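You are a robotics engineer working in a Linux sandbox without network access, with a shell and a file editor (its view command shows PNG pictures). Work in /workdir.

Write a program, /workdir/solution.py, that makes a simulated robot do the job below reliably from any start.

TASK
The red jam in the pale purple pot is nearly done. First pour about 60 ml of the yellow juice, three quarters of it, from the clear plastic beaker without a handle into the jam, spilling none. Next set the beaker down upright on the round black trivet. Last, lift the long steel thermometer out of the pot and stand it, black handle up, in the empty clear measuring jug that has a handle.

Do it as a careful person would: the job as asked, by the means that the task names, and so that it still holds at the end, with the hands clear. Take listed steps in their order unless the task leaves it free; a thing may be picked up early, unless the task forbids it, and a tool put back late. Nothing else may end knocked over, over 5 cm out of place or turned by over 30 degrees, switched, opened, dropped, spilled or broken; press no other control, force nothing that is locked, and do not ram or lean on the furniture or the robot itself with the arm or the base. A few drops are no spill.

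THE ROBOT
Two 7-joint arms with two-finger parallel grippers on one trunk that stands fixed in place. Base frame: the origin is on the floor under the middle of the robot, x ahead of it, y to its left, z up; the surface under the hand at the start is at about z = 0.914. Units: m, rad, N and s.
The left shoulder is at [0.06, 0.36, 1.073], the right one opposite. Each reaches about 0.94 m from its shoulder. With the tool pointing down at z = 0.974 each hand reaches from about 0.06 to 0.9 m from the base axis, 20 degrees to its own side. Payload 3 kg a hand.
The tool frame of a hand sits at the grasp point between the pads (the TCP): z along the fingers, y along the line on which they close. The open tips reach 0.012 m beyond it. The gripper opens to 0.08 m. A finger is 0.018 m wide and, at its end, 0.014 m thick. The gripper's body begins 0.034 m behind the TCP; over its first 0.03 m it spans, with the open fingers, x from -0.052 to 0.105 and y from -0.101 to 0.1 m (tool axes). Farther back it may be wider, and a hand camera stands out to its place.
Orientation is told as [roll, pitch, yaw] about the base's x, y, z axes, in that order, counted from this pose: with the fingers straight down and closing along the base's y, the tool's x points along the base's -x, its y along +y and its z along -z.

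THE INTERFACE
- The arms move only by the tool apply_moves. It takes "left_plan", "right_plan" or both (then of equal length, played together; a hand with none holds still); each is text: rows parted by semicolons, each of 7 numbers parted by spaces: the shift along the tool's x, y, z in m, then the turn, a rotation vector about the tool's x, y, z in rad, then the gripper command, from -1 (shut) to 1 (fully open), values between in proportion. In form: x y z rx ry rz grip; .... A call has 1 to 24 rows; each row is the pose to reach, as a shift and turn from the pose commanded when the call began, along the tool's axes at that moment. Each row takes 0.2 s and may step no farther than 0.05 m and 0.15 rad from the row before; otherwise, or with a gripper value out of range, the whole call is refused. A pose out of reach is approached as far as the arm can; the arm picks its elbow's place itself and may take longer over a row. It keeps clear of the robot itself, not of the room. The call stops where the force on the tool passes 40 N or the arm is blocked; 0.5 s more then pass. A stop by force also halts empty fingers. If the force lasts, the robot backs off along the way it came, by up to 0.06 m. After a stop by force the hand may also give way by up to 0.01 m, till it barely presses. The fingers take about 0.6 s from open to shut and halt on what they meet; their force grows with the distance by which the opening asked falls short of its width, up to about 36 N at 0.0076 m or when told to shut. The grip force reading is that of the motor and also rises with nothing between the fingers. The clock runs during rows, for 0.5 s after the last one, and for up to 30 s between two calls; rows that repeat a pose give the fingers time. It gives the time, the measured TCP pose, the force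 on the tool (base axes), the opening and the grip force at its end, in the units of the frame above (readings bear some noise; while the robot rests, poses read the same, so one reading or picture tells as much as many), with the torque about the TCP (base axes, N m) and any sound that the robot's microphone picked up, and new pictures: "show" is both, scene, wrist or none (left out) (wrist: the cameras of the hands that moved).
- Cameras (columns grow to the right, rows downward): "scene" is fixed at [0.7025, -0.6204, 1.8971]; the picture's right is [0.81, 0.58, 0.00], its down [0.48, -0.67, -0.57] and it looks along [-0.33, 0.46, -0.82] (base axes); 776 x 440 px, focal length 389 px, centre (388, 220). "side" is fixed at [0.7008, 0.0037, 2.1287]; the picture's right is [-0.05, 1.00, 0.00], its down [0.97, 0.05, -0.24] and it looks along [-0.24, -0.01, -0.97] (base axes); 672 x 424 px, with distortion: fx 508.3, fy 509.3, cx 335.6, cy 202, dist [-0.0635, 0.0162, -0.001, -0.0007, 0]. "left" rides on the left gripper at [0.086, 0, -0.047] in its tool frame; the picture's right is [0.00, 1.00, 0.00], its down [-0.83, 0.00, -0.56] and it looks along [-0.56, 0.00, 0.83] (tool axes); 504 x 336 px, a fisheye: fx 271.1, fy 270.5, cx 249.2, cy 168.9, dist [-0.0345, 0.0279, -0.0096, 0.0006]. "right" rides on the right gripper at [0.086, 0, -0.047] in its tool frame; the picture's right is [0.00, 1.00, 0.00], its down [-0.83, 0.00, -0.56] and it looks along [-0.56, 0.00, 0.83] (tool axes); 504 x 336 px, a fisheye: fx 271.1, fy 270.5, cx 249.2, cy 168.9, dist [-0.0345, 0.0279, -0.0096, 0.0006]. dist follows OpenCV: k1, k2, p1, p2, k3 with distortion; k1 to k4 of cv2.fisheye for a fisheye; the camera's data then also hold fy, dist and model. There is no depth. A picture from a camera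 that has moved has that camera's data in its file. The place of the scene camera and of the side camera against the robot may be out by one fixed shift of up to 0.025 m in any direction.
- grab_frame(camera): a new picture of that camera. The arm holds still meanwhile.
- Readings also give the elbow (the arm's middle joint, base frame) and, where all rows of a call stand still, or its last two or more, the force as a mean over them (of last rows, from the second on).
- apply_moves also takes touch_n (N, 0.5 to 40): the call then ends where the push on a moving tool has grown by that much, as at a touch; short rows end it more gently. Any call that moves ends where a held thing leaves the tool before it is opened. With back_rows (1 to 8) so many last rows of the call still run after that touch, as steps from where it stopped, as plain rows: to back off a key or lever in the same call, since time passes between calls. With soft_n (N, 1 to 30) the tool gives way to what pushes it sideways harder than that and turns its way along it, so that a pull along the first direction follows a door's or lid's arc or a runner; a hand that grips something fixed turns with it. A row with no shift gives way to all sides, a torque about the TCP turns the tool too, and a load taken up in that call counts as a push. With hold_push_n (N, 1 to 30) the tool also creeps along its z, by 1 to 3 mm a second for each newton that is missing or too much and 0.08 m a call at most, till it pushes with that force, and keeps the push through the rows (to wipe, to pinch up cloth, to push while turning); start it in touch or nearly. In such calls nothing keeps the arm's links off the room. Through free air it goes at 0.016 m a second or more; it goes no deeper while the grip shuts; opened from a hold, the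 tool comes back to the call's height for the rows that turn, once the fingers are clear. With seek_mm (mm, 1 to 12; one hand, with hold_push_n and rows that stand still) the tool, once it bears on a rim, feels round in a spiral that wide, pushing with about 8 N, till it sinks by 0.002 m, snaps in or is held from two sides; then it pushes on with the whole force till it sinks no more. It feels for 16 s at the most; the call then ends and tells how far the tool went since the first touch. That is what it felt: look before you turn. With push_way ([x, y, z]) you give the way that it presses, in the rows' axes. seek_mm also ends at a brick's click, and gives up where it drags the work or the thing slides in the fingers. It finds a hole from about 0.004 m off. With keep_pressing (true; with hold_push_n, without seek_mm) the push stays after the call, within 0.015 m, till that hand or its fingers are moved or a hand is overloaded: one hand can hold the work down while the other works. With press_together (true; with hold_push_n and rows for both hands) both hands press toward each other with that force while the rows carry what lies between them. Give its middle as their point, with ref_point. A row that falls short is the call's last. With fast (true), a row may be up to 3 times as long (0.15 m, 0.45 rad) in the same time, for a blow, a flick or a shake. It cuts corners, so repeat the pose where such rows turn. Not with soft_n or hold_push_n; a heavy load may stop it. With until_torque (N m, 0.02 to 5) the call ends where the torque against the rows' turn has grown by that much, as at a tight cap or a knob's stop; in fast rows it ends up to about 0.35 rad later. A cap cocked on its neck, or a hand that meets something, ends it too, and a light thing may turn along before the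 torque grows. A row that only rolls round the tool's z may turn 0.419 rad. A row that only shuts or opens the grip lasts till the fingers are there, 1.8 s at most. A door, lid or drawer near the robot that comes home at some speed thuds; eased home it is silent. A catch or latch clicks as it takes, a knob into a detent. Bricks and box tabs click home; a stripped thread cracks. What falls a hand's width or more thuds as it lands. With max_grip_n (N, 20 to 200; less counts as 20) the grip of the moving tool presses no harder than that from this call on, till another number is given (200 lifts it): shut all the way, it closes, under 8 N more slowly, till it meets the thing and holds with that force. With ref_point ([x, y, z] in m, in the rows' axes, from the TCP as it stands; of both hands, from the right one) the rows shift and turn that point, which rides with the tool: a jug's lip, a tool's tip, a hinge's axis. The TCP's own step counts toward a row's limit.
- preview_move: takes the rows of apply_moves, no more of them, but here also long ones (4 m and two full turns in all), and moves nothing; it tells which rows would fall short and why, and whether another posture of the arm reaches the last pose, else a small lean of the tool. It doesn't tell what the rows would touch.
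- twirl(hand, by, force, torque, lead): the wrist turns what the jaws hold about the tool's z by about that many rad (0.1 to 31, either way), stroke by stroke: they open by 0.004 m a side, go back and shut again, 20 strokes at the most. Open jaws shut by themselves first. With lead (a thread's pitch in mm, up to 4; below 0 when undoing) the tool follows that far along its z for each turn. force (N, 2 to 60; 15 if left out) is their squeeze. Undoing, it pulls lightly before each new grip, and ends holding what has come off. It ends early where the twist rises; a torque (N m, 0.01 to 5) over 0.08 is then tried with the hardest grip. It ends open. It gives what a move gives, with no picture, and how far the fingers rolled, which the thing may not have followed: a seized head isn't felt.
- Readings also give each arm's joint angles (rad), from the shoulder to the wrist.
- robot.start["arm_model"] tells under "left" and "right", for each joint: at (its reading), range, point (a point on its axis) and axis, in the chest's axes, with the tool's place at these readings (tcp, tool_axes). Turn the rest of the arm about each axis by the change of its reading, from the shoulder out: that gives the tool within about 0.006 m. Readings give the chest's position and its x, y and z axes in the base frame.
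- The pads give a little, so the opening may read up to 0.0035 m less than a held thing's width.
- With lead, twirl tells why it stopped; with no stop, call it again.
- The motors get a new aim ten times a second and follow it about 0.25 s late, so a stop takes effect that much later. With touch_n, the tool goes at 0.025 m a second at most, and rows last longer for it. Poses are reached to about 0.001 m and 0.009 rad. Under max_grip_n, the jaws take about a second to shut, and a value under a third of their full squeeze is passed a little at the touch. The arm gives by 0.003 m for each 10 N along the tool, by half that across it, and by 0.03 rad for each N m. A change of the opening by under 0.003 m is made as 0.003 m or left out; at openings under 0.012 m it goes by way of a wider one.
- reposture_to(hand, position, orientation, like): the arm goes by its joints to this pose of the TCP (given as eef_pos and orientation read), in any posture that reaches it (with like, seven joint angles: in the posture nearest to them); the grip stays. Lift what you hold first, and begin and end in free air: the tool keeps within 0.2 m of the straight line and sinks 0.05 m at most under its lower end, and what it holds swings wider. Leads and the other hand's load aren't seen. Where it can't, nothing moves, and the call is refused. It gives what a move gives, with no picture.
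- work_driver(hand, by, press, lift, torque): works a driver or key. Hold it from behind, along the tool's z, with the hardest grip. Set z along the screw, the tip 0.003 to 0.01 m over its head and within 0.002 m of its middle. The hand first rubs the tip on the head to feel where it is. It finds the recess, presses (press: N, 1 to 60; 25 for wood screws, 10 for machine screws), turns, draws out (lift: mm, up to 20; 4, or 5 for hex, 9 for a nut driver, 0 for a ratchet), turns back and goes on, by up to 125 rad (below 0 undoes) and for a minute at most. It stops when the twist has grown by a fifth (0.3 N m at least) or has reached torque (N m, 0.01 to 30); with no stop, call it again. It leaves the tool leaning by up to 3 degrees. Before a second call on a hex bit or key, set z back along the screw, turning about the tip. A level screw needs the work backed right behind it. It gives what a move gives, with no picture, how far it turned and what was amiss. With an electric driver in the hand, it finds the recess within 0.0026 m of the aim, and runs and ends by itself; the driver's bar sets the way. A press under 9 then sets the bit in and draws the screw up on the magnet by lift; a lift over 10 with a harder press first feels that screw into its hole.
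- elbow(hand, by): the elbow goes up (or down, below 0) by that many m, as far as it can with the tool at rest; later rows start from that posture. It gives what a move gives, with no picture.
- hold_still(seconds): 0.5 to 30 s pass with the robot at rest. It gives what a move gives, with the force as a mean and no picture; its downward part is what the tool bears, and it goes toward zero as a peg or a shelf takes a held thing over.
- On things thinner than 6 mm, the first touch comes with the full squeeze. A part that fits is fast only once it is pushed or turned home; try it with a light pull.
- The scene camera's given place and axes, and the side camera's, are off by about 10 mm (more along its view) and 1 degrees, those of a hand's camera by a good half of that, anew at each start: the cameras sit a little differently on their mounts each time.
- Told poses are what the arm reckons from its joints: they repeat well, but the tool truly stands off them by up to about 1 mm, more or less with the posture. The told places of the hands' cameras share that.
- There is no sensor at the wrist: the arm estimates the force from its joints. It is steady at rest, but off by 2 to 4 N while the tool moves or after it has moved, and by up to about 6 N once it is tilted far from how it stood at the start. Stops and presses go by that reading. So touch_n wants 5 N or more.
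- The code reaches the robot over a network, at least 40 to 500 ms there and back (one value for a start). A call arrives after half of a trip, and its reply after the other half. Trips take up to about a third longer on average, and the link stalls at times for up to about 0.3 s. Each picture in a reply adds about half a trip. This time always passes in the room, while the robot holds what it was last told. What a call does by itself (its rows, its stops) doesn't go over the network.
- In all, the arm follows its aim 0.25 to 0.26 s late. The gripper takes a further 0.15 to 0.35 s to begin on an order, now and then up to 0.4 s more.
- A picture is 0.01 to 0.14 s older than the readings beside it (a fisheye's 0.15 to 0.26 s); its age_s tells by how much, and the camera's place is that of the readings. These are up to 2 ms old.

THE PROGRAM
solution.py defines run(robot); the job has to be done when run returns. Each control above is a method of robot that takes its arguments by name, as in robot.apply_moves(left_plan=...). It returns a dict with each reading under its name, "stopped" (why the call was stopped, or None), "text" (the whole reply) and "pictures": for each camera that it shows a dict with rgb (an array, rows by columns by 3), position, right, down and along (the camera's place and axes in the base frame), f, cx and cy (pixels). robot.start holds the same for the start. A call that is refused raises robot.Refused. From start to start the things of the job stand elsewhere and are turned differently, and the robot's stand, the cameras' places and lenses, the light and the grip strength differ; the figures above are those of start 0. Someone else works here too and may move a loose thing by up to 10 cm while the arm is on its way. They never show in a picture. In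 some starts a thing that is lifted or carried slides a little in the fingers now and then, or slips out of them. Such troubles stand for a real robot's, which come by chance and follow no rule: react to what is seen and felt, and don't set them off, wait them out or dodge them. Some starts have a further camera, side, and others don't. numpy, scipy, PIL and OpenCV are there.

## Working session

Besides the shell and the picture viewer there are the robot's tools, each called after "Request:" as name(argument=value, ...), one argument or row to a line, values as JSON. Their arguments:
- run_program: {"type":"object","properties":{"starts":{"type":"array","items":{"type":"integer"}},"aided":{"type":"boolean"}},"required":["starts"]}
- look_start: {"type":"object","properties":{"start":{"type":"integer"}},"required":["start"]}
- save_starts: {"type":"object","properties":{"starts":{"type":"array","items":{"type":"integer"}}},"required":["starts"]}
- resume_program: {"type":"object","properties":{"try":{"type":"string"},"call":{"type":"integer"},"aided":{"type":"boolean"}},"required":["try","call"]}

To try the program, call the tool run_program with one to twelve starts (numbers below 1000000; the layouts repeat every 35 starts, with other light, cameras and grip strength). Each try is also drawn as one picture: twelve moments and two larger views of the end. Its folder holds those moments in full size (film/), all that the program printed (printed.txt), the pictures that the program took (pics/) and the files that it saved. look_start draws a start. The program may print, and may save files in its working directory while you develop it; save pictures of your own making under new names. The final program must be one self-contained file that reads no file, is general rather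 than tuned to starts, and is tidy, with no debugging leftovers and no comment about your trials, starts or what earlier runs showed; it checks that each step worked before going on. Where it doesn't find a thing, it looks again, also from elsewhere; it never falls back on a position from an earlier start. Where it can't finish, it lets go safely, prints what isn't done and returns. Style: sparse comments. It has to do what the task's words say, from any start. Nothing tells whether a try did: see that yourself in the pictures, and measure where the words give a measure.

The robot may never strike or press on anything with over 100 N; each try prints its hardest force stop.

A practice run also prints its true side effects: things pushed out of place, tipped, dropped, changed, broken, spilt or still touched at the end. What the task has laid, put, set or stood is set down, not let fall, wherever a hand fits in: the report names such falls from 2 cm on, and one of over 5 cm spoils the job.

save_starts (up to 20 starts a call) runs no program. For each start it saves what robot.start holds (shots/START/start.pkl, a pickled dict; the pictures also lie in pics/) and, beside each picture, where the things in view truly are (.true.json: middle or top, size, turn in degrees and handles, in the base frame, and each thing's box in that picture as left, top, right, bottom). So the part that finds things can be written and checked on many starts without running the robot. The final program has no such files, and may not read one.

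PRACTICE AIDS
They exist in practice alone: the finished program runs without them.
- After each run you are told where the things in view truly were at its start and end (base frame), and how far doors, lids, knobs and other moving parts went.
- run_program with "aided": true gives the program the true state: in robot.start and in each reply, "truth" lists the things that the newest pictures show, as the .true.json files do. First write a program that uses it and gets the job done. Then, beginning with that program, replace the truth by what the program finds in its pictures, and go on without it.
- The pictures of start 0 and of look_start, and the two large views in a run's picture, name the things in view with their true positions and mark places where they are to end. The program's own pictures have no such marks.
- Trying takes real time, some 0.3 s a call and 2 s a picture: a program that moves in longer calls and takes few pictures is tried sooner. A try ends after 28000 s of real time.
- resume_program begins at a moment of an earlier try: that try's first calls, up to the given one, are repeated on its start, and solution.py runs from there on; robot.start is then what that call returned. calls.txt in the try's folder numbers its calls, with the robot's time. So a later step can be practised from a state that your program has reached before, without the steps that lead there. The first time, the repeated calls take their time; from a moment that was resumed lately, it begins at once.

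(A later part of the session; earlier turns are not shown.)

```bash
cd /workdir; cat > tab.py <<'E'
import json,pickle,glob,numpy as np
for s in range(40):
    T={}
    for f in glob.glob(f'shots/{s}/pics/*.true.json'):
        for t in json.load(open(f))['things']: T[t['name']]=t
    d=pickle.load(open(f'shots/{s}/start.pkl','rb'))
    def g(n,*k):
        t=T.get(n)
        return None if t is None else [t.get(a) for a in k if a in t]
    print(s,'B',g('measuring beaker','centre','yaw'),'P',g('jam pot','centre','yaw'),'Th',g('jam thermometer','centre','yaw','tilt'),'J',g('measuring jug','top','centre','size','yaw'),'Tr',g('trivet','top','centre'),'Sp',g('dotted spatula','centre'))
for s in range(40):
    d=pickle.load(open(f'shots/{s}/start.pkl','rb'))
    P=d['pictures']
    print(s,d['left_eef_pos'],d['right_eef_pos'],d['chest position'],P['scene']['position'],P['scene']['f'],P['scene']['rgb'].shape,P['left']['f'],P['left']['rgb'].shape,P['side']['position'] if 'side' in P else None)
E
python3 tab.py | tr -d ' '
```

```text
0B[[0.409,0.172,0.965],-84.0]P[[0.549,-0.129,0.975],3.0]Th[[0.586,0.004,1.08],-16.0,8]J[[0.501,-0.487,0.918],[0.072,0.072],-166.0]Tr[[0.448,0.469,0.932]]Sp[[0.448,-0.166,1.015]]
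1B[[0.42,0.203,0.965],87.0]P[[0.43,-0.078,0.975],-7.0]Th[[0.491,0.046,1.08],-27.0,8]J[[0.429,-0.484,0.918],[0.072,0.072],-145.0]Tr[[0.381,0.389,0.932]]Sp[[0.324,-0.096,1.015]]
2B[[0.358,0.117,0.965],-76.0]P[[0.395,-0.162,0.975],3.0]Th[[0.433,-0.029,1.08],-17.0,8]J[[0.311,-0.604,0.918],[0.072,0.072],-37.0]Tr[[0.328,0.316,0.932]]Sp[[0.294,-0.198,1.015]]
3B[[0.35,0.24,0.965],-90.0]P[[0.385,-0.015,0.975],-87.0]Th[[0.519,-0.051,1.08],-106.0,8]J[[0.421,-0.466,0.918],[0.072,0.072],-170.0]Tr[[0.384,0.587,0.932]]Sp[[0.348,0.085,1.015]]
4B[[0.642,0.231,0.965],-118.0]P[[0.482,-0.045,0.975],-81.0]Th[[0.619,-0.067,1.08],-100.0,8]J[[0.433,-0.449,0.918],[0.072,0.072],-20.0]Tr[[0.462,0.432,0.932]]Sp[[0.434,0.051,1.015]]
5B[[0.386,0.184,0.965],-78.0]P[[0.513,-0.033,0.975],-3.0]Th[[0.563,0.096,1.08],-22.0,8]J[[0.429,-0.522,0.918],[0.072,0.072],118.0]Tr[[0.386,0.457,0.923]]Sp[[0.409,-0.06,1.015]]
6B[[0.408,0.283,0.965],21.0]P[[0.456,-0.013,0.975],-28.0]Th[[0.557,0.082,1.08],-48.0,8]J[[0.448,-0.472,0.918],[0.072,0.072],102.0]Tr[[0.397,0.519,0.923]]Sp[[0.351,0.008,1.015]]
7B[[0.509,0.196,0.965],-109.0]P[[0.403,-0.078,0.975],-87.0]Th[[0.536,-0.116,1.08],-107.0,8]J[[0.422,-0.557,0.918],[0.072,0.072],2.0]Tr[[0.423,0.408,0.932]]Sp[[0.367,0.023,1.015]]
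8B[[0.4,0.19,0.965],-90.0]P[[0.48,-0.08,0.975],-90.0]Th[[0.611,-0.124,1.08],-109.0,8]J[[0.476,-0.476,0.986],[0.173,0.12,0.145],-82.0]Tr[[0.38,0.408,0.932]]Sp[[0.449,0.022,1.015]]
9B[[0.333,0.227,0.965],-11.0]P[[0.497,-0.023,0.975],7.0]Th[[0.525,0.113,1.08],-13.0,8]J[[0.402,-0.544,0.918],[0.072,0.072],-175.0]Tr[[0.418,0.457,0.923]]Sp[[0.399,-0.066,1.015]]
10B[[0.616,0.269,0.965],79.0]P[[0.415,0.011,0.975],-86.0]Th[[0.549,-0.025,1.08],-106.0,8]J[[0.364,-0.351,0.986],[0.173,0.12,0.145],56.0]Tr[[0.393,0.563,0.923]]Sp[[0.377,0.111,1.015]]
11B[[0.401,0.124,0.965],-93.0]P[[0.387,-0.131,0.975],88.0]Th[[0.257,-0.083,1.08],69.0,8]J[[0.419,-0.518,0.986],[0.173,0.12,0.145],-7.0]Tr[[0.337,0.377,0.932]]Sp[[0.416,-0.234,1.015]]
12B[[0.592,0.244,0.965],-15.0]P[[0.477,-0.028,0.975],0.0]Th[[0.521,0.103,1.08],-19.0,8]J[[0.466,-0.465,0.918],[0.072,0.072],-132.0]Tr[[0.427,0.584,0.932]]Sp[[0.375,-0.059,1.015]]
13B[[0.359,0.21,0.965],93.0]P[[0.442,-0.058,0.975],-91.0]Th[[0.573,-0.104,1.08],-110.0,8]J[[0.379,-0.427,0.918],[0.072,0.072],-81.0]Tr[[0.431,0.419,0.932]]Sp[[0.412,0.045,1.015]]
14B[[0.461,0.268,0.965],104.0]P[[0.46,-0.041,0.975],172.0]Th[[0.398,-0.165,1.08],153.0,8]J[[0.343,-0.531,0.918],[0.072,0.072],0.0]Tr[[0.436,0.457,0.932]]Sp[[0.566,-0.024,1.015]]
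15B[[0.355,0.175,0.965],-42.0]P[[0.488,-0.066,0.975],4.0]Th[[0.524,0.068,1.08],-16.0,8]J[[0.385,-0.601,0.918],[0.072,0.072],-18.0]Tr[[0.38,0.398,0.932]]Sp[[0.388,-0.104,1.015]]
16B[[0.436,0.148,0.965],-58.0]P[[0.533,-0.194,0.975],-2.0]Th[[0.581,-0.064,1.08],-21.0,8]J[[0.506,-0.538,0.918],[0.072,0.072],143.0]Tr[[0.472,0.382,0.932]]Sp[[0.43,-0.223,1.015]]
17B[[0.453,0.242,0.965],112.0]P[[0.407,-0.071,0.975],-82.0]Th[[0.543,-0.096,1.08],-101.0,8]J[[0.389,-0.396,0.986],[0.173,0.12,0.145],-6.0]Tr[[0.4,0.493,0.932]]Sp[[0.361,0.026,1.015]]
18B[[0.374,0.398,0.965],76.0]P[[0.506,-0.008,0.975],178.0]Th[[0.456,-0.137,1.08],158.0,8]J[[0.427,-0.551,0.918],[0.072,0.072],-66.0]Tr[[0.398,0.604,0.932]]Sp[[0.61,0.019,1.015]]
19B[[0.366,0.237,0.965],16.0]P[[0.406,-0.029,0.975],-18.0]Th[[0.488,0.083,1.08],-37.0,8]J[[0.346,-0.591,0.918],[0.072,0.072],-125.0]Tr[[0.374,0.483,0.923]]Sp[[0.299,-0.028,1.015]]
20B[[0.524,0.187,0.965],3.0]P[[0.475,-0.07,0.975],-91.0]Th[[0.606,-0.116,1.08],-110.0,8]J[[0.438,-0.483,0.918],[0.072,0.072],163.0]Tr[[0.377,0.423,0.923]]Sp[[0.445,0.033,1.015]]
21B[[0.594,0.254,0.965],47.0]P[[0.421,-0.055,0.975],-75.0]Th[[0.559,-0.063,1.08],-94.0,8]J[[0.476,-0.507,0.986],[0.173,0.12,0.145],110.0]Tr[[0.406,0.283,0.923]]Sp[[0.364,0.035,1.015]]
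22B[[0.419,0.215,0.965],91.0]P[[0.499,-0.053,0.975],-173.0]Th[[0.472,-0.189,1.08],168.0,8]J[[0.381,-0.354,0.986],[0.173,0.12,0.145],111.0]Tr[[0.392,0.46,0.932]]Sp[[0.597,-0.009,1.015]]
23B[[0.283,0.243,0.965],-3.0]P[[0.409,-0.016,0.975],163.0]Th[[0.328,-0.129,1.08],143.0,8]J[[0.392,-0.55,0.918],[0.072,0.072],93.0]Tr[[0.362,0.424,0.932]]Sp[[0.516,-0.016,1.015]]
24B[[0.66,0.141,0.965],22.0]P[[0.558,-0.111,0.975],5.0]Th[[0.591,0.024,1.08],-14.0,8]J[[0.42,-0.412,0.986],[0.173,0.12,0.145],-107.0]Tr[[0.44,0.318,0.923]]Sp[[0.459,-0.151,1.015]]
25B[[0.35,0.24,0.965],-90.0]P[[0.451,-0.023,0.975],94.0]Th[[0.317,0.011,1.08],75.0,8]J[[0.403,-0.444,0.918],[0.072,0.072],-106.0]Tr[[0.335,0.567,0.932]]Sp[[0.49,-0.123,1.015]]
26B[[0.611,0.251,0.965],-175.0]P[[0.502,-0.121,0.975],8.0]Th[[0.527,0.015,1.08],-11.0,8]J[[0.416,-0.605,0.918],[0.072,0.072],129.0]Tr[[0.439,0.254,0.932]]Sp[[0.405,-0.167,1.015]]
27B[[0.581,0.265,0.965],108.0]P[[0.396,-0.02,0.975],-172.0]Th[[0.371,-0.156,1.08],169.0,8]J[[0.374,-0.539,0.918],[0.072,0.072],-2.0]Tr[[0.367,0.58,0.932]]Sp[[0.493,0.026,1.015]]
28B[[0.385,0.27,0.965],134.0]P[[0.431,-0.096,0.975],12.0]Th[[0.446,0.042,1.08],-7.0,8]J[[0.359,-0.473,0.918],[0.072,0.072],-12.0]Tr[[0.358,0.491,0.932]]Sp[[0.338,-0.148,1.015]]
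29B[[0.554,0.273,0.965],-14.0]P[[0.508,-0.039,0.975],-21.0]Th[[0.596,0.068,1.08],-40.0,8]J[[0.479,-0.519,0.918],[0.072,0.072],-122.0]Tr[[0.44,0.465,0.932]]Sp[[0.401,-0.032,1.015]]
30B[[0.508,0.195,0.965],-153.0]P[[0.447,-0.088,0.975],94.0]Th[[0.313,-0.054,1.08],75.0,8]J[[0.42,-0.53,0.918],[0.072,0.072],-179.0]Tr[[0.451,0.524,0.932]]Sp[[0.486,-0.188,1.015]]
31B[[0.332,0.2,0.965],-10.0]P[[0.39,-0.064,0.975],91.0]Th[[0.258,-0.022,1.08],71.0,8]J[[0.407,-0.599,0.918],[0.072,0.072],-165.0]Tr[[0.409,0.525,0.932]]Sp[[0.423,-0.166,1.015]]
32B[[0.566,0.18,0.965],0.0]P[[0.511,-0.084,0.975],-9.0]Th[[0.575,0.039,1.08],-28.0,8]J[[0.445,-0.4,0.918],[0.072,0.072],-180.0]Tr[[0.431,0.506,0.932]]Sp[[0.405,-0.099,1.015]]
33B[[0.468,0.285,0.965],18.0]P[[0.605,-0.028,0.975],79.0]Th[[0.484,0.04,1.08],60.0,8]J[[0.511,-0.473,0.918],[0.072,0.072],58.0]Tr[[0.477,0.507,0.932]]Sp[[0.617,-0.135,1.015]]
34B[[0.609,0.239,0.965],-91.0]P[[0.426,-0.052,0.975],81.0]Th[[0.304,0.013,1.08],61.0,8]J[[0.374,-0.382,0.986],[0.173,0.12,0.145],-66.0]Tr[[0.377,0.398,0.923]]Sp[[0.44,-0.158,1.015]]
35B[[0.409,0.172,0.965],-84.0]P[[0.549,-0.129,0.975],3.0]Th[[0.586,0.004,1.08],-16.0,8]J[[0.501,-0.487,0.918],[0.072,0.072],-166.0]Tr[[0.448,0.469,0.932]]Sp[[0.448,-0.166,1.015]]
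36B[[0.42,0.203,0.965],87.0]P[[0.43,-0.078,0.975],-7.0]Th[[0.491,0.046,1.08],-27.0,8]J[[0.417,-0.493,0.986],[0.173,0.12,0.145],-145.0]Tr[[0.381,0.389,0.932]]SpNone
37B[[0.358,0.117,0.965],-76.0]P[[0.395,-0.162,0.975],3.0]Th[[0.433,-0.029,1.08],-17.0,8]J[[0.311,-0.604,0.918],[0.072,0.072],-37.0]Tr[[0.328,0.316,0.932]]Sp[[0.294,-0.198,1.015]]
38B[[0.35,0.24,0.965],-90.0]P[[0.385,-0.015,0.975],-87.0]Th[[0.519,-0.051,1.08],-106.0,8]J[[0.421,-0.466,0.918],[0.072,0.072],-170.0]Tr[[0.384,0.587,0.932]]Sp[[0.348,0.085,1.015]]
39B[[0.642,0.231,0.965],-118.0]P[[0.482,-0.045,0.975],-81.0]Th[[0.619,-0.067,1.08],-100.0,8]J[[0.433,-0.449,0.918],[0.072,0.072],-20.0]Tr[[0.462,0.432,0.932]]Sp[[0.434,0.051,1.015]]
0[0.4306,0.2237,1.3723][0.4635,-0.1423,1.2929][0.0001,-0.0001,1.0728][0.7025-0.62041.8971]389.4(440,776,3)271.1(336,504,3)[0.70080.00372.1287]
1[0.5429,0.2254,1.3357][0.4743,-0.1967,1.3612][0.0001,0.0001,1.0731][0.6862-0.68951.8028]422.1(440,776,3)271.1(336,504,3)[0.1621-0.17072.0917]
2[0.4819,0.0558,1.3385][0.4967,-0.2756,1.3366][0.0,-0.0001,1.0729][0.1430.6742.2015]592.0(440,776,3)271.1(336,504,3)[0.1931-0.24052.1219]
3[0.4134,0.255,1.3606][0.4633,-0.1424,1.2968][-0.0,-0.0,1.0729][0.05180.63711.9898]419.6(440,776,3)271.1(336,504,3)[0.44970.06922.1943]
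4[0.4214,0.2404,1.3709][0.462,-0.1494,1.3751][-0.0002,-0.0001,1.073][0.2207-0.69531.7755]420.5(440,776,3)271.1(336,504,3)[0.61660.00712.0963]
5[0.4606,0.2693,1.2954][0.4574,-0.1609,1.292][0.0,-0.0001,1.073][0.7642-0.6751.8441]471.1(440,776,3)271.1(336,504,3)[0.12510.01382.1188]
6[0.5103,0.3978,1.2861][0.5028,-0.1231,1.3613][0.0001,0.0001,1.0731][0.6813-0.63831.8614]404.4(440,776,3)271.1(336,504,3)[0.1687-0.09232.1248]
7[0.5126,0.185,1.3282][0.4337,-0.2171,1.3508][0.0001,0.0,1.0729][0.8176-0.44921.9565]491.1(440,776,3)271.1(336,504,3)[0.297-0.05632.15]
8[0.4634,0.142,1.3352][0.5091,-0.2361,1.2744][0.0001,0.0,1.073][0.38660.84971.6171]441.3(440,776,3)271.1(336,504,3)[0.40910.29012.0787]
9[0.5191,0.3239,1.3171][0.5377,-0.1102,1.2731][-0.0001,0.0,1.073][0.36550.86781.6315]403.8(440,776,3)271.1(336,504,3)[0.24040.17562.1355]
10[0.4297,0.3322,1.2932][0.4639,-0.1422,1.2782][-0.0001,0.0,1.0731][0.8647-0.49041.8003]510.6(440,776,3)271.1(336,504,3)[0.46770.40162.1108]
11[0.4554,0.1672,1.287][0.5484,-0.3956,1.3059][0.0001,0.0002,1.0729][0.29240.67431.8333]394.2(440,776,3)271.1(336,504,3)[0.2044-0.3322.0995]
12[0.4503,0.327,1.3586][0.5236,-0.146,1.3338][0.0001,-0.0001,1.073][0.7657-0.57641.9026]406.1(440,776,3)271.1(336,504,3)[0.6291-0.00622.1757]
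13[0.4423,0.1997,1.3694][0.5201,-0.1664,1.3639][-0.0001,-0.0,1.0729][0.0680.51681.902]419.9(440,776,3)271.1(336,504,3)[0.5957-0.11542.0639]
14[0.5373,0.2184,1.3137][0.5175,-0.1626,1.309][0.0001,0.0001,1.0728][0.39341.412.165]604.4(440,776,3)271.1(336,504,3)[0.28950.12872.1409]
15[0.4456,0.1908,1.339][0.4915,-0.2131,1.3177][0.0002,0.0,1.0729][0.7978-0.68241.8744]503.4(440,776,3)271.1(336,504,3)[0.4142-0.28422.1532]
16[0.471,0.1157,1.3396][0.5061,-0.2372,1.3419][-0.0001,-0.0001,1.073][0.9077-0.49341.9201]491.5(440,776,3)271.1(336,504,3)[0.153-0.12.0908]
17[0.4233,0.2358,1.3503][0.463,-0.1446,1.2767][-0.0,-0.0002,1.0731][0.7828-0.54381.7665]469.3(440,776,3)271.1(336,504,3)[0.49140.14812.1032]
18[0.5213,0.3129,1.2859][0.5352,-0.1506,1.3116][0.0001,0.0001,1.0729][0.20731.56722.1542]604.4(440,776,3)271.1(336,504,3)[0.24440.21452.215]
19[0.5908,0.3598,1.2747][0.4693,-0.1228,1.3211][-0.0,-0.0001,1.073][0.1803-0.63532.0055]339.4(440,776,3)271.1(336,504,3)[0.31130.23442.1687]
20[0.4838,0.1818,1.2716][0.5503,-0.2097,1.3308][-0.0001,-0.0,1.0731][0.1150.73961.718]429.6(440,776,3)271.1(336,504,3)[0.34440.31372.0761]
21[0.4638,0.1422,1.3159][0.4682,-0.2773,1.3639][0.0002,-0.0,1.0731][0.8749-0.65761.7541]438.6(440,776,3)271.1(336,504,3)[0.4397-0.34142.0629]
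22[0.4996,0.2404,1.3626][0.4643,-0.1397,1.3372][-0.0001,-0.0001,1.0731][0.7698-0.67561.6304]469.6(440,776,3)271.1(336,504,3)[0.17840.31752.0335]
23[0.4516,0.1769,1.3552][0.4525,-0.1747,1.368][0.0001,0.0001,1.073][0.15980.80141.6655]399.5(440,776,3)271.1(336,504,3)[0.1182-0.00442.1356]
24[0.5091,0.188,1.3115][0.5587,-0.2876,1.3007][-0.0002,-0.0001,1.073][0.8224-0.49731.8244]449.9(440,776,3)271.1(336,504,3)[0.3535-0.16772.0317]
25[0.5669,0.3684,1.2831][0.4807,-0.0648,1.2863][-0.0,0.0001,1.0731][0.2484-0.51951.9867]418.1(440,776,3)271.1(336,504,3)[0.44220.10622.1727]
26[0.451,0.1792,1.3727][0.5316,-0.2478,1.2786][0.0002,0.0001,1.0731][0.8388-0.70661.8251]433.9(440,776,3)271.1(336,504,3)[0.658-0.15092.0761]
27[0.5448,0.2315,1.2914][0.4525,-0.1749,1.3585][0.0,0.0001,1.0731][0.7345-0.57811.9538]542.5(440,776,3)271.1(336,504,3)[0.09150.14172.1845]
28[0.48,0.2477,1.3015][0.5638,-0.1157,1.2982][-0.0,-0.0001,1.073][0.2959-0.6281.9108]369.3(440,776,3)271.1(336,504,3)[0.56850.09232.1384]
29[0.5141,0.2399,1.3421][0.5574,-0.1413,1.3175][-0.0,0.0001,1.073][0.45630.79531.7784]427.7(440,776,3)271.1(336,504,3)[0.0872-0.17992.086]
30[0.4584,0.1594,1.2875][0.5731,-0.2625,1.3166][0.0001,0.0,1.0731][0.10090.84761.767]429.1(440,776,3)271.1(336,504,3)[0.599-0.21432.1461]
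31[0.4524,0.1752,1.3536][0.4944,-0.1536,1.3175][0.0001,0.0002,1.0731][0.1550.87711.7886]412.3(440,776,3)271.1(336,504,3)[0.4224-0.07422.243]
32[0.5511,0.2318,1.3383][0.4546,-0.171,1.3744][-0.0,0.0001,1.073][0.8616-0.57961.7408]473.4(440,776,3)271.1(336,504,3)[0.4878-0.20372.0802]
33[0.4572,0.3038,1.3729][0.4709,-0.1167,1.3751][0.0,0.0002,1.0729][0.9616-0.33521.9773]518.0(440,776,3)271.1(336,504,3)[0.70820.17862.1343]
34[0.5454,0.2929,1.297][0.4755,-0.0969,1.2942][0.0001,-0.0001,1.0729][-0.24980.56352.1268]604.4(440,776,3)271.1(336,504,3)[0.2392-0.16832.0396]
35[0.5412,0.1983,1.2898][0.4589,-0.1576,1.298][-0.0,0.0,1.0731][0.8648-0.44841.9485]512.2(440,776,3)271.1(336,504,3)[0.6380.142.1346]
36[0.4897,0.2803,1.3351][0.6257,-0.2995,1.2828][0.0001,0.0001,1.0727][0.2767-0.3132.0791]384.9(440,776,3)271.1(336,504,3)[0.47940.25382.0793]
37[0.5915,0.1539,1.2838][0.5129,-0.282,1.2737][0.0001,-0.0001,1.0729][0.36770.72321.6431]472.4(440,776,3)271.1(336,504,3)[-0.0032-0.32272.0591]
38[0.5356,0.3239,1.2865][0.5478,-0.195,1.3371][-0.0001,0.0001,1.0729][0.14311.25731.8703]604.4(440,776,3)271.1(336,504,3)[0.28760.46212.1245]
39[0.5267,0.2217,1.3453][0.4655,-0.1362,1.3508][0.0001,-0.0001,1.073][0.8487-0.62551.756]460.6(440,776,3)271.1(336,504,3)[0.16110.27432.029]
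```

```bash
cd /workdir; mkdir -p v; cat > mont.py <<'E'
import cv2,numpy as np,sys
def mont(files,cols,out,scale=1.0,labels=None):
    ims=[]
    for i,f in enumerate(files):
        im=cv2.imread(f) if isinstance(f,str) else f.copy()
        if scale!=1: im=cv2.resize(im,None,fx=scale,fy=scale,interpolation=cv2.INTER_AREA if scale<1 else cv2.INTER_CUBIC)
        if labels: cv2.putText(im,str(labels[i]),(4,16),0,0.55,(0,255,0),2)
        ims.append(im)
    h=max(i.shape[0] for i in ims);w=max(i.shape[1] for i in ims)
    rows=(len(ims)+cols-1)//cols
    M=np.zeros((rows*h,cols*w,3),np.uint8)
    for k,im in enumerate(ims): M[k//cols*h:k//cols*h+im.shape[0],k%cols*w:k%cols*w+im.shape[1]]=im
    cv2.imwrite(out,M)
E
python3 -c "
from mont import *
mont([f'shots/{s}/pics/000_scene.png' for s in range(1,10)],3,'v/a.png',0.85,list(range(1,10)))
mont([f'shots/{s}/pics/000_side.png' for s in range(1,10)],3,'v/b.png',0.95,list(range(1,10)))
"
```

```text
(no output)
```

View /workdir/v/a.png

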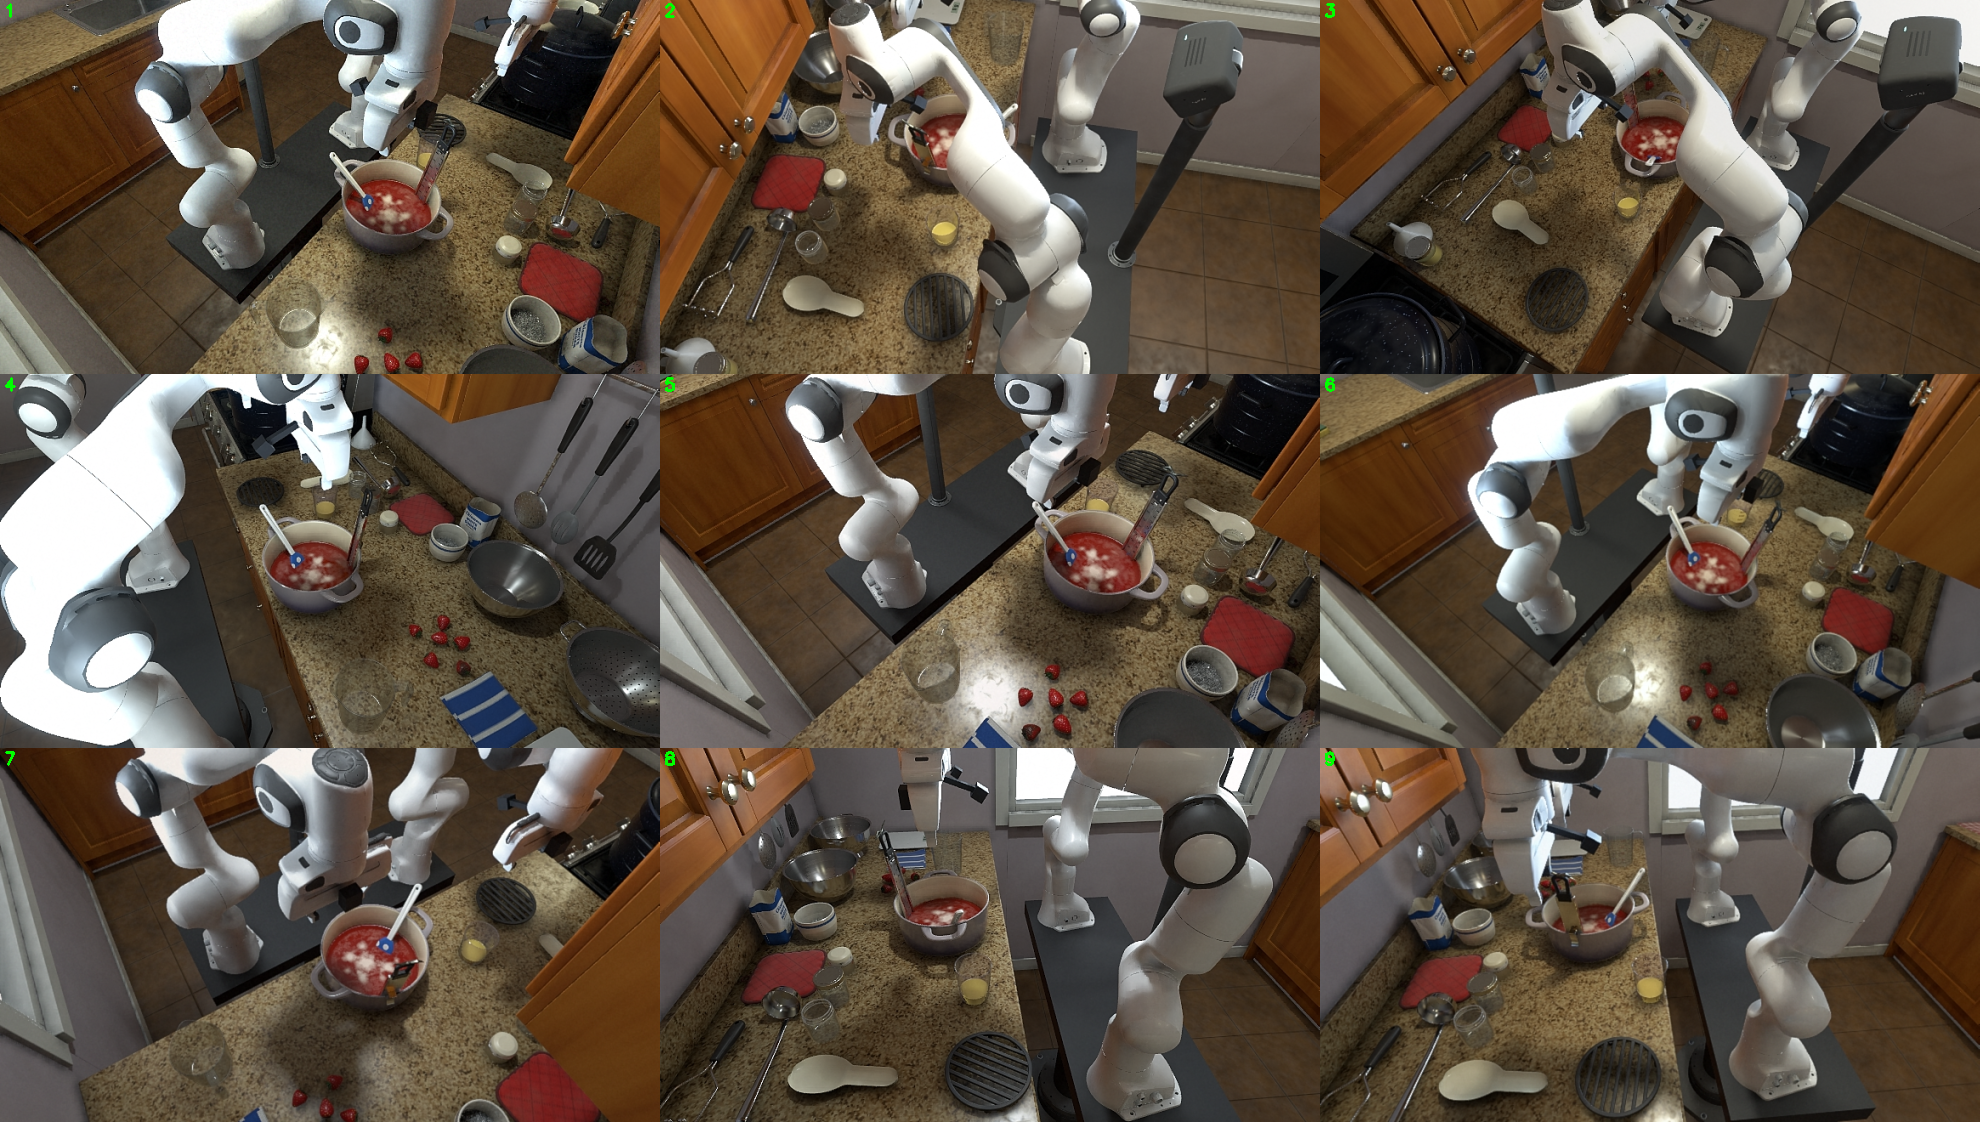

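View /workdir/v/b.png

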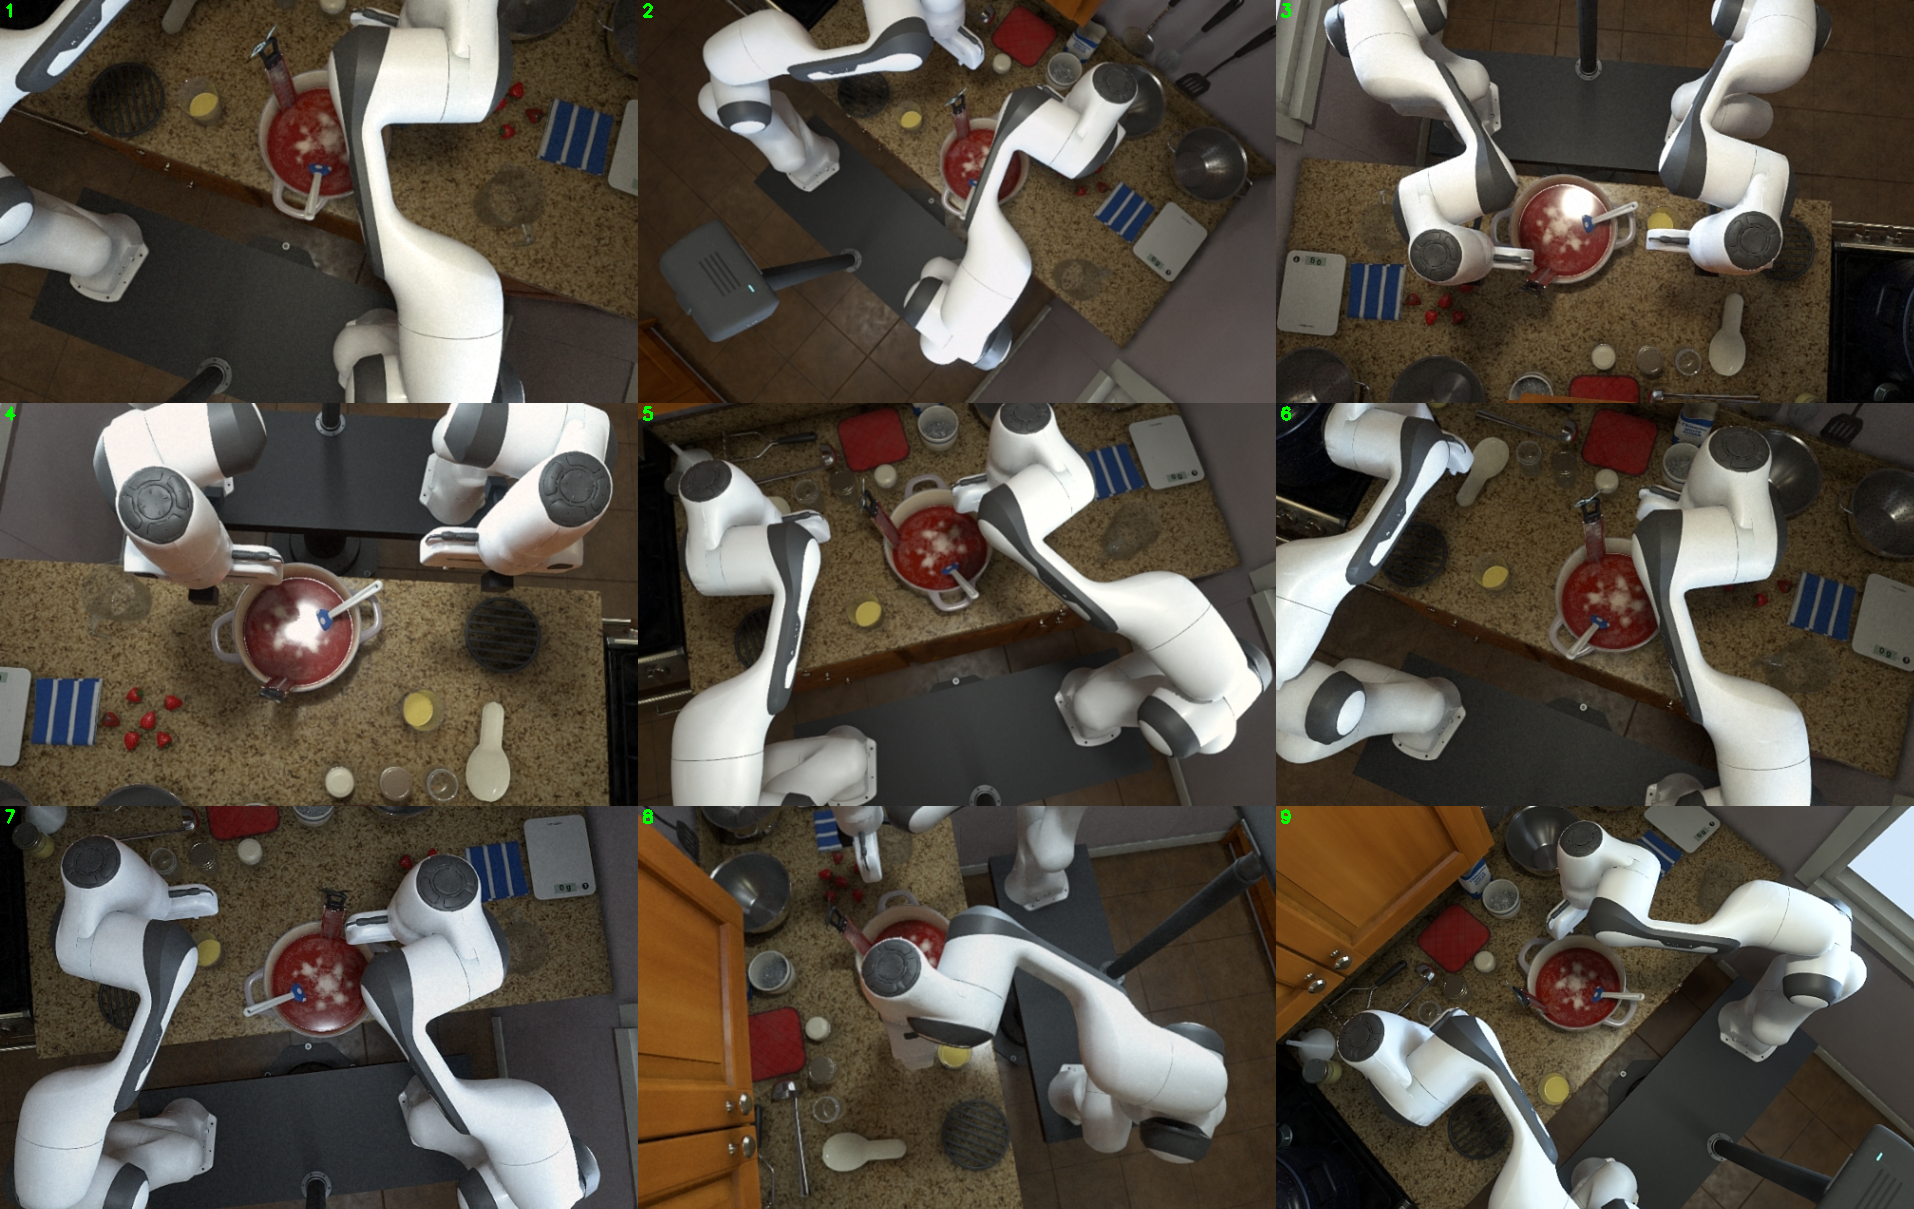

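```bash
cd /workdir; python3 -c "
from mont import *
mont([f'shots/{s}/pics/000_{c}.png' for s in range(1,9) for c in ('left','right')],4,'v/a.png',1,[s for s in range(1,9) for c in (0,1)])
ims=[cv2.imread('shots/8/pics/000_scene.png')[80:330,230:480],cv2.imread('shots/9/pics/000_scene.png')[80:330,220:470],cv2.imread('shots/5/pics/000_scene.png')[80:330,400:650]]
mont(ims,3,'v/b.png',2.6)
"
```

```text
(no output)
```

View /workdir/v/a.png

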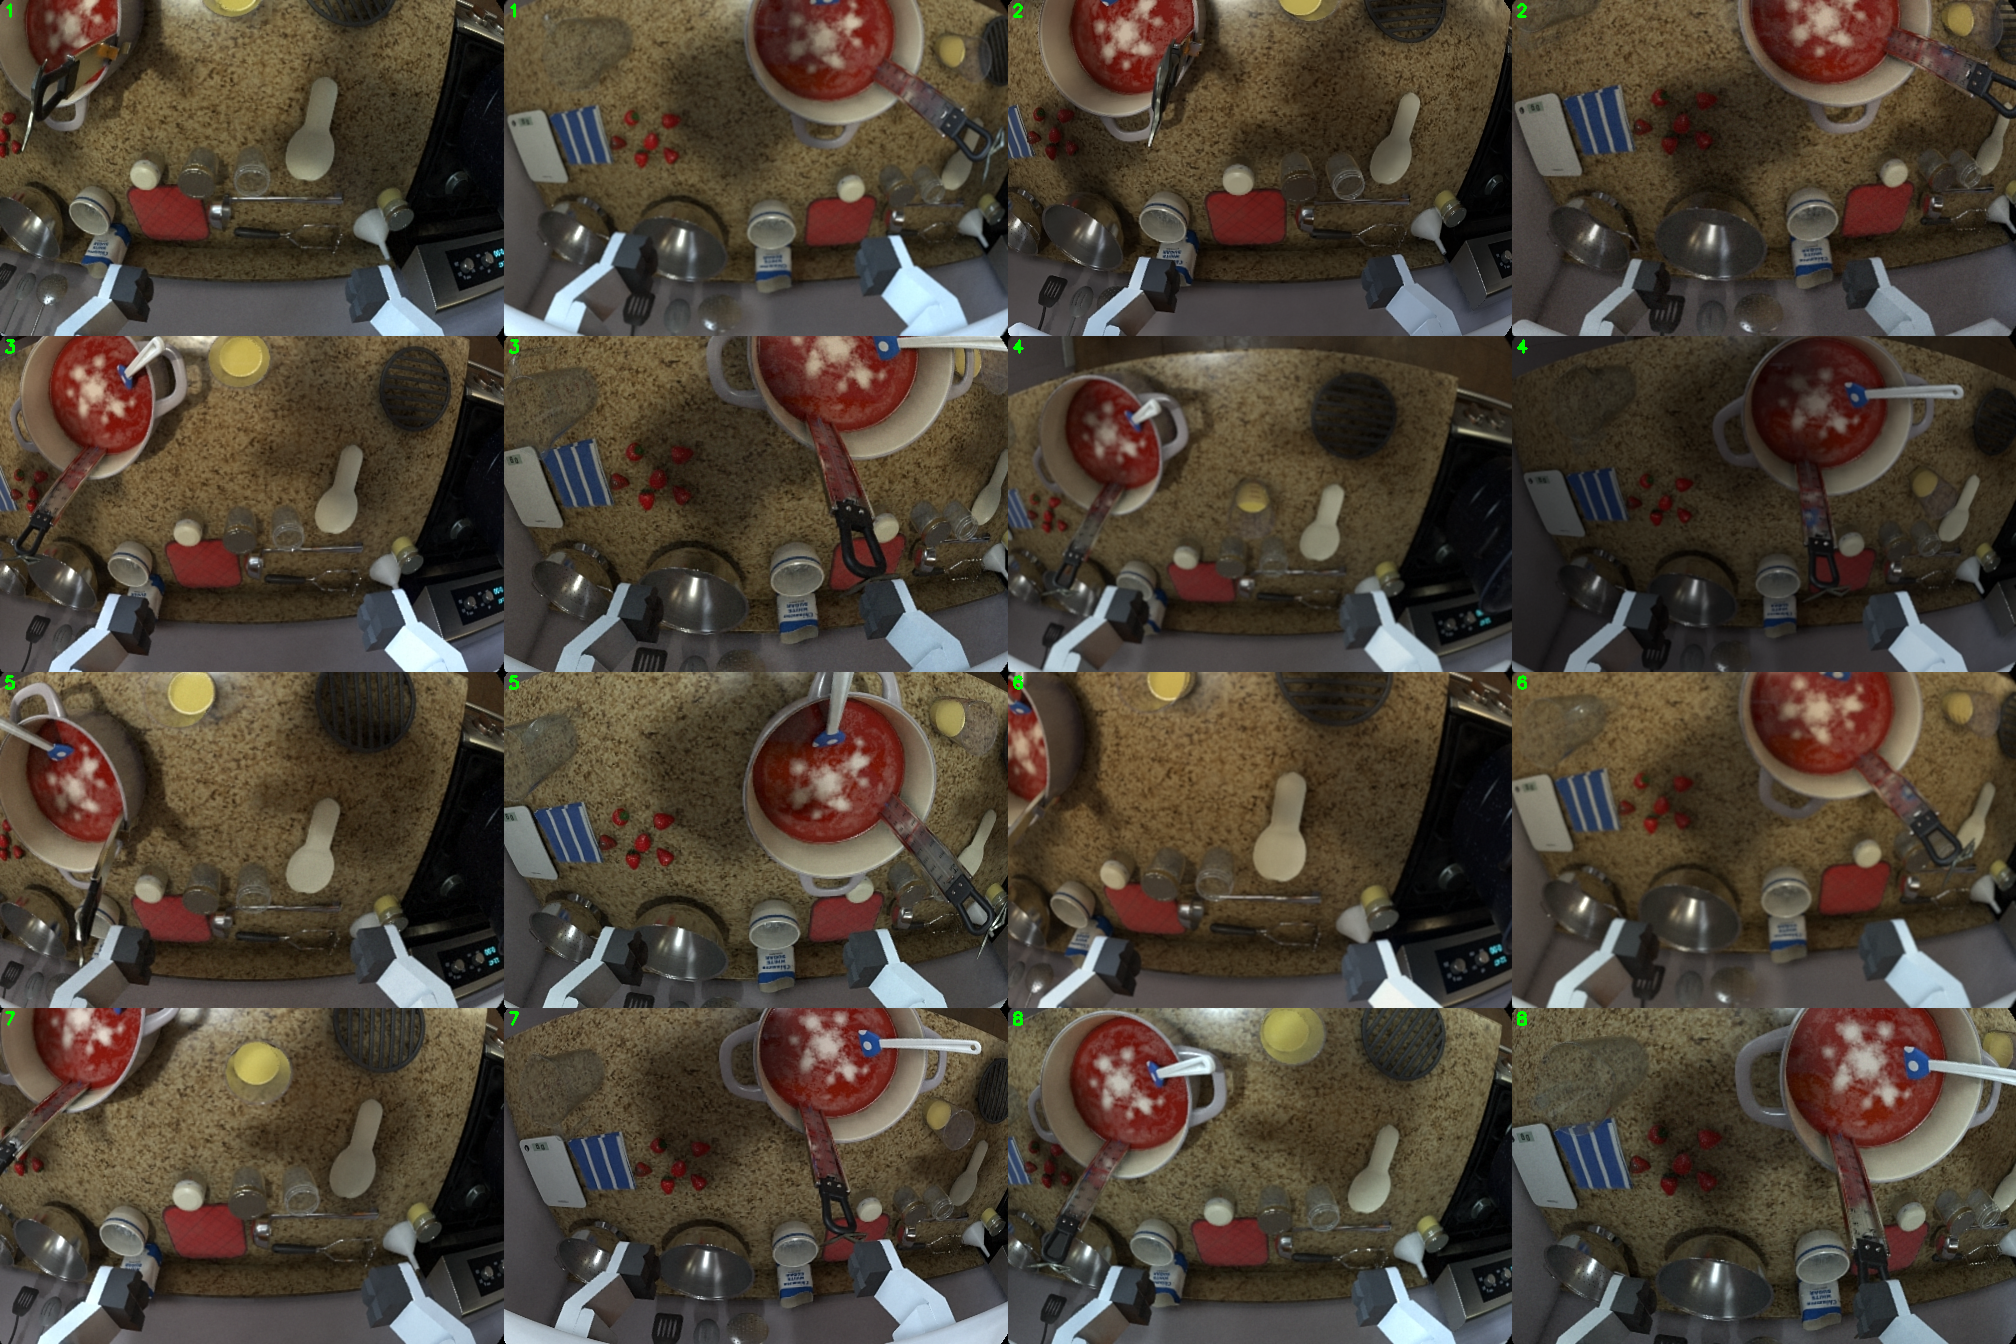

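View /workdir/v/b.png

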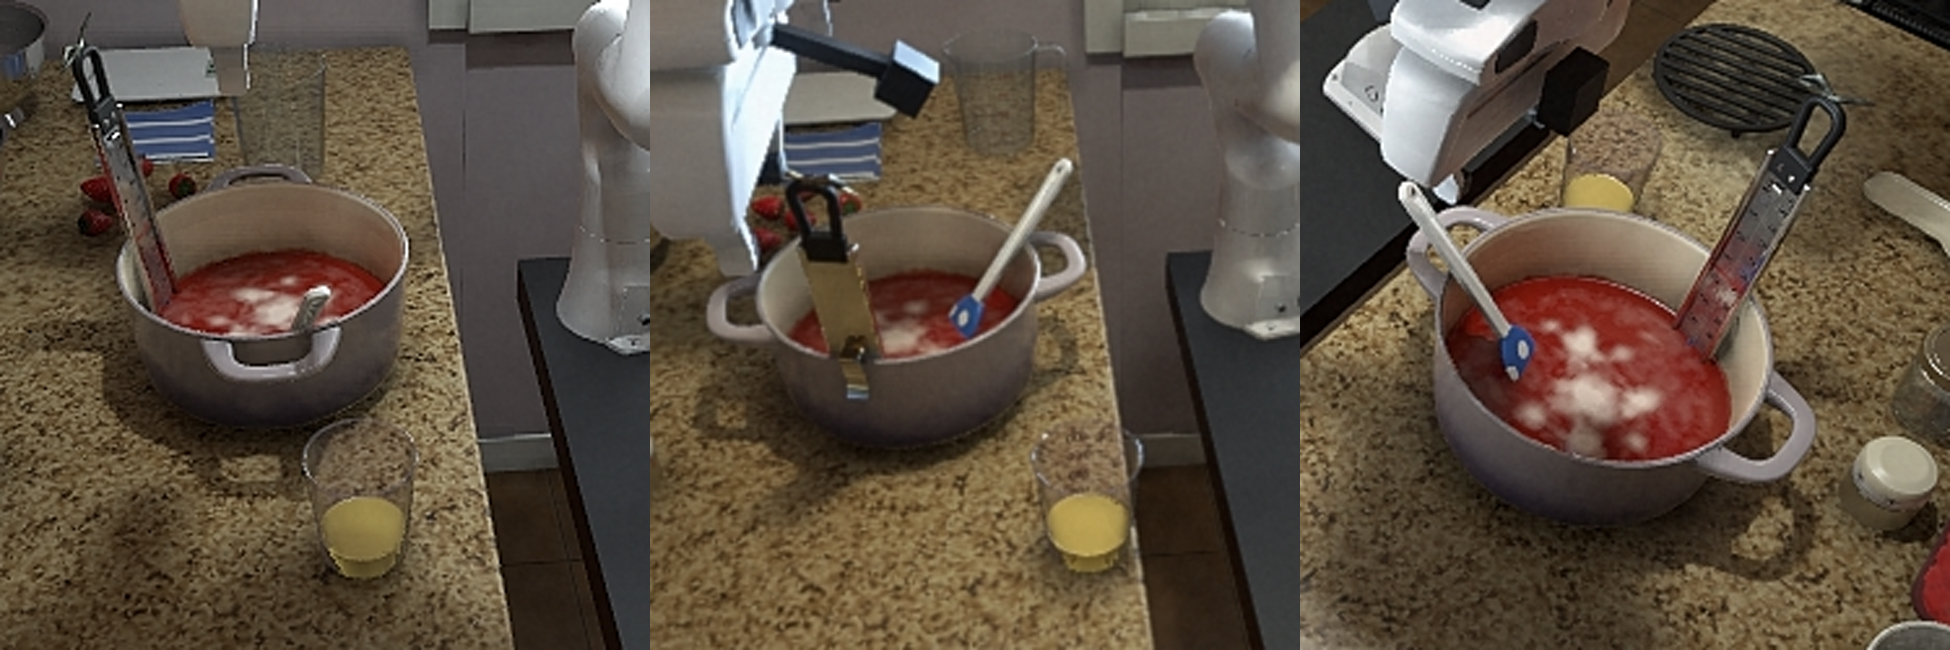

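```bash
cd /workdir; mkdir -p parts; cat > parts/base0.py <<'E'
import numpy as np
import cv2
from scipy.spatial.transform import Rotation

TOP = 0.914
DOWN = np.diag([-1.0, 1.0, -1.0])
UP = np.array([0.0, 0.0, 1.0])
CAM_AT = np.array([0.086, 0.0, -0.047])
CAM_AXES = np.array([[0.0, -0.827, -0.5622], [1.0, 0.0, 0.0], [0.0, -0.5622, 0.827]])


def unit(v):
    v = np.asarray(v, float)
    return v / np.linalg.norm(v, axis=-1, keepdims=True)


def turn(v):
    return Rotation.from_rotvec(v).as_matrix()


def rotvec(R):
    return Rotation.from_matrix(R).as_rotvec()


def heading(a):
    return np.array([np.cos(a), np.sin(a), 0.0])


def rpy(r, p, y):
    return Rotation.from_euler("xyz", [r, p, y]).as_matrix() @ DOWN


class Arm:
    def __init__(self, robot, side, reading):
        self.robot, self.side = robot, side
        self.grip = 1.0
        self.read(reading)
        self.p, self.R = self.at.copy(), self.axes.copy()

    def read(self, r):
        s = self.side
        self.last = r
        self.at = np.array(r[s + "_eef_pos"], float)
        self.axes = rpy(*r[s + "_orientation"])
        self.width = r[s + "_grip_width"]
        self.force = np.array(r[s + "_wrist_force"], float)
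        self.joints = np.array(r[s + "_joint angles"], float)

    def plan(self, poses, grip):
        rows = [np.r_[self.R.T @ (p - self.p), rotvec(self.R.T @ R), grip] for p, R in poses]
        return "; ".join(" ".join("%.5f" % v for v in row) for row in rows)

    def line(self, p, R, step=0.04, spin=0.13):
        w = rotvec(R @ self.R.T)
        n = max(1, int(np.ceil(max(np.linalg.norm(p - self.p) / step, np.linalg.norm(w) / spin))))
        return [(self.p + (p - self.p) * k / n, turn(w * k / n) @ self.R) for k in range(1, n + 1)]

    def follow(self, poses, **kw):
        for i in range(0, len(poses), 22):
            part = poses[i:i + 22]
            r = self.robot.apply_moves(**{self.side + "_plan": self.plan(part, self.grip)}, **kw)
            self.read(r)
            self.p, self.R = part[-1]
            if r["stopped"] or np.linalg.norm(self.at - self.p) > 0.01:
                print("STOP", self.side, r["stopped"], self.at, self.p, r["text"][:600])
                self.p, self.R = self.at.copy(), self.axes.copy()
                return False
        return True

    def go(self, p=None, R=None, step=0.04, spin=0.13, **kw):
        p = self.p if p is None else np.asarray(p, float)
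        return self.follow(self.line(p, self.R if R is None else R, step, spin), **kw)

    def jaws(self, width, **kw):
        self.grip = float(np.clip(width / 0.04 - 1, -1, 1))
        return self.follow([(self.p, self.R)], **kw)


def view_pose(target, dist, az, el):
    along = heading(az) * np.cos(el) - UP * np.sin(el)
    right = heading(az + np.pi / 2)
    C = np.stack([right, np.cross(along, right), along], 1)
    R = C @ CAM_AXES.T
    R = Rotation.from_matrix(R).as_matrix()
    return np.asarray(target) - dist * along - R @ CAM_AT, R
E
cat > parts/exp1.py <<'E'

def run(robot):
    st = robot.start
    print(st.get("truth"))
    T = {t["name"]: t for t in st["truth"]} if isinstance(st["truth"], list) else st["truth"]
    L, Rr = Arm(robot, "left", st), Arm(robot, "right", st)
    b = np.array(T["measuring beaker"]["centre"])
    d = np.radians
    Rr.go([0.42, -0.45, 1.32])
    def snap(a):
        robot.hold_still(seconds=0.5)
        r = robot.grab_frame(camera=a.side)
        print(a.side, a.at, a.joints, r.keys())
        return r
    L.go([0.40, 0.30, 1.32])
    for dist, az, el in [(0.25, 0, 88), (0.18, 0, 70), (0.2, 0, 50), (0.22, -60, 45), (0.24, -70, 30)]:
        p, R = view_pose(b, dist, d(az), d(el))
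        L.go(p, R)
        r = snap(L)
    print(r["text"], r.get("truth"))
    L.go([0.40, 0.35, 1.30], DOWN)
    j = np.array([0.49, -0.49, 0.986])
    for dist, az, el in [(0.35, 0, 88), (0.24, 0, 85), (0.3, 0, 56), (0.3, -40, 45), (0.3, 40, 45)]:
        p, R = view_pose(j, dist, d(az), d(el))
        Rr.go(p, R)
        snap(Rr)
    Rr.go([0.42, -0.3, 1.32], DOWN)
    h = np.array([0.591, 0.02, 1.19])
    for dist, az, el in [(0.28, 74, 35), (0.2, 74, 20), (0.2, 30, 20)]:
        p, R = view_pose(h, dist, d(az), d(el))
        Rr.go(p, R)
        snap(Rr)
    robot.grab_frame(camera="scene")
E
cat parts/base0.py parts/exp1.py > solution.py
```

```text
(no output)
```

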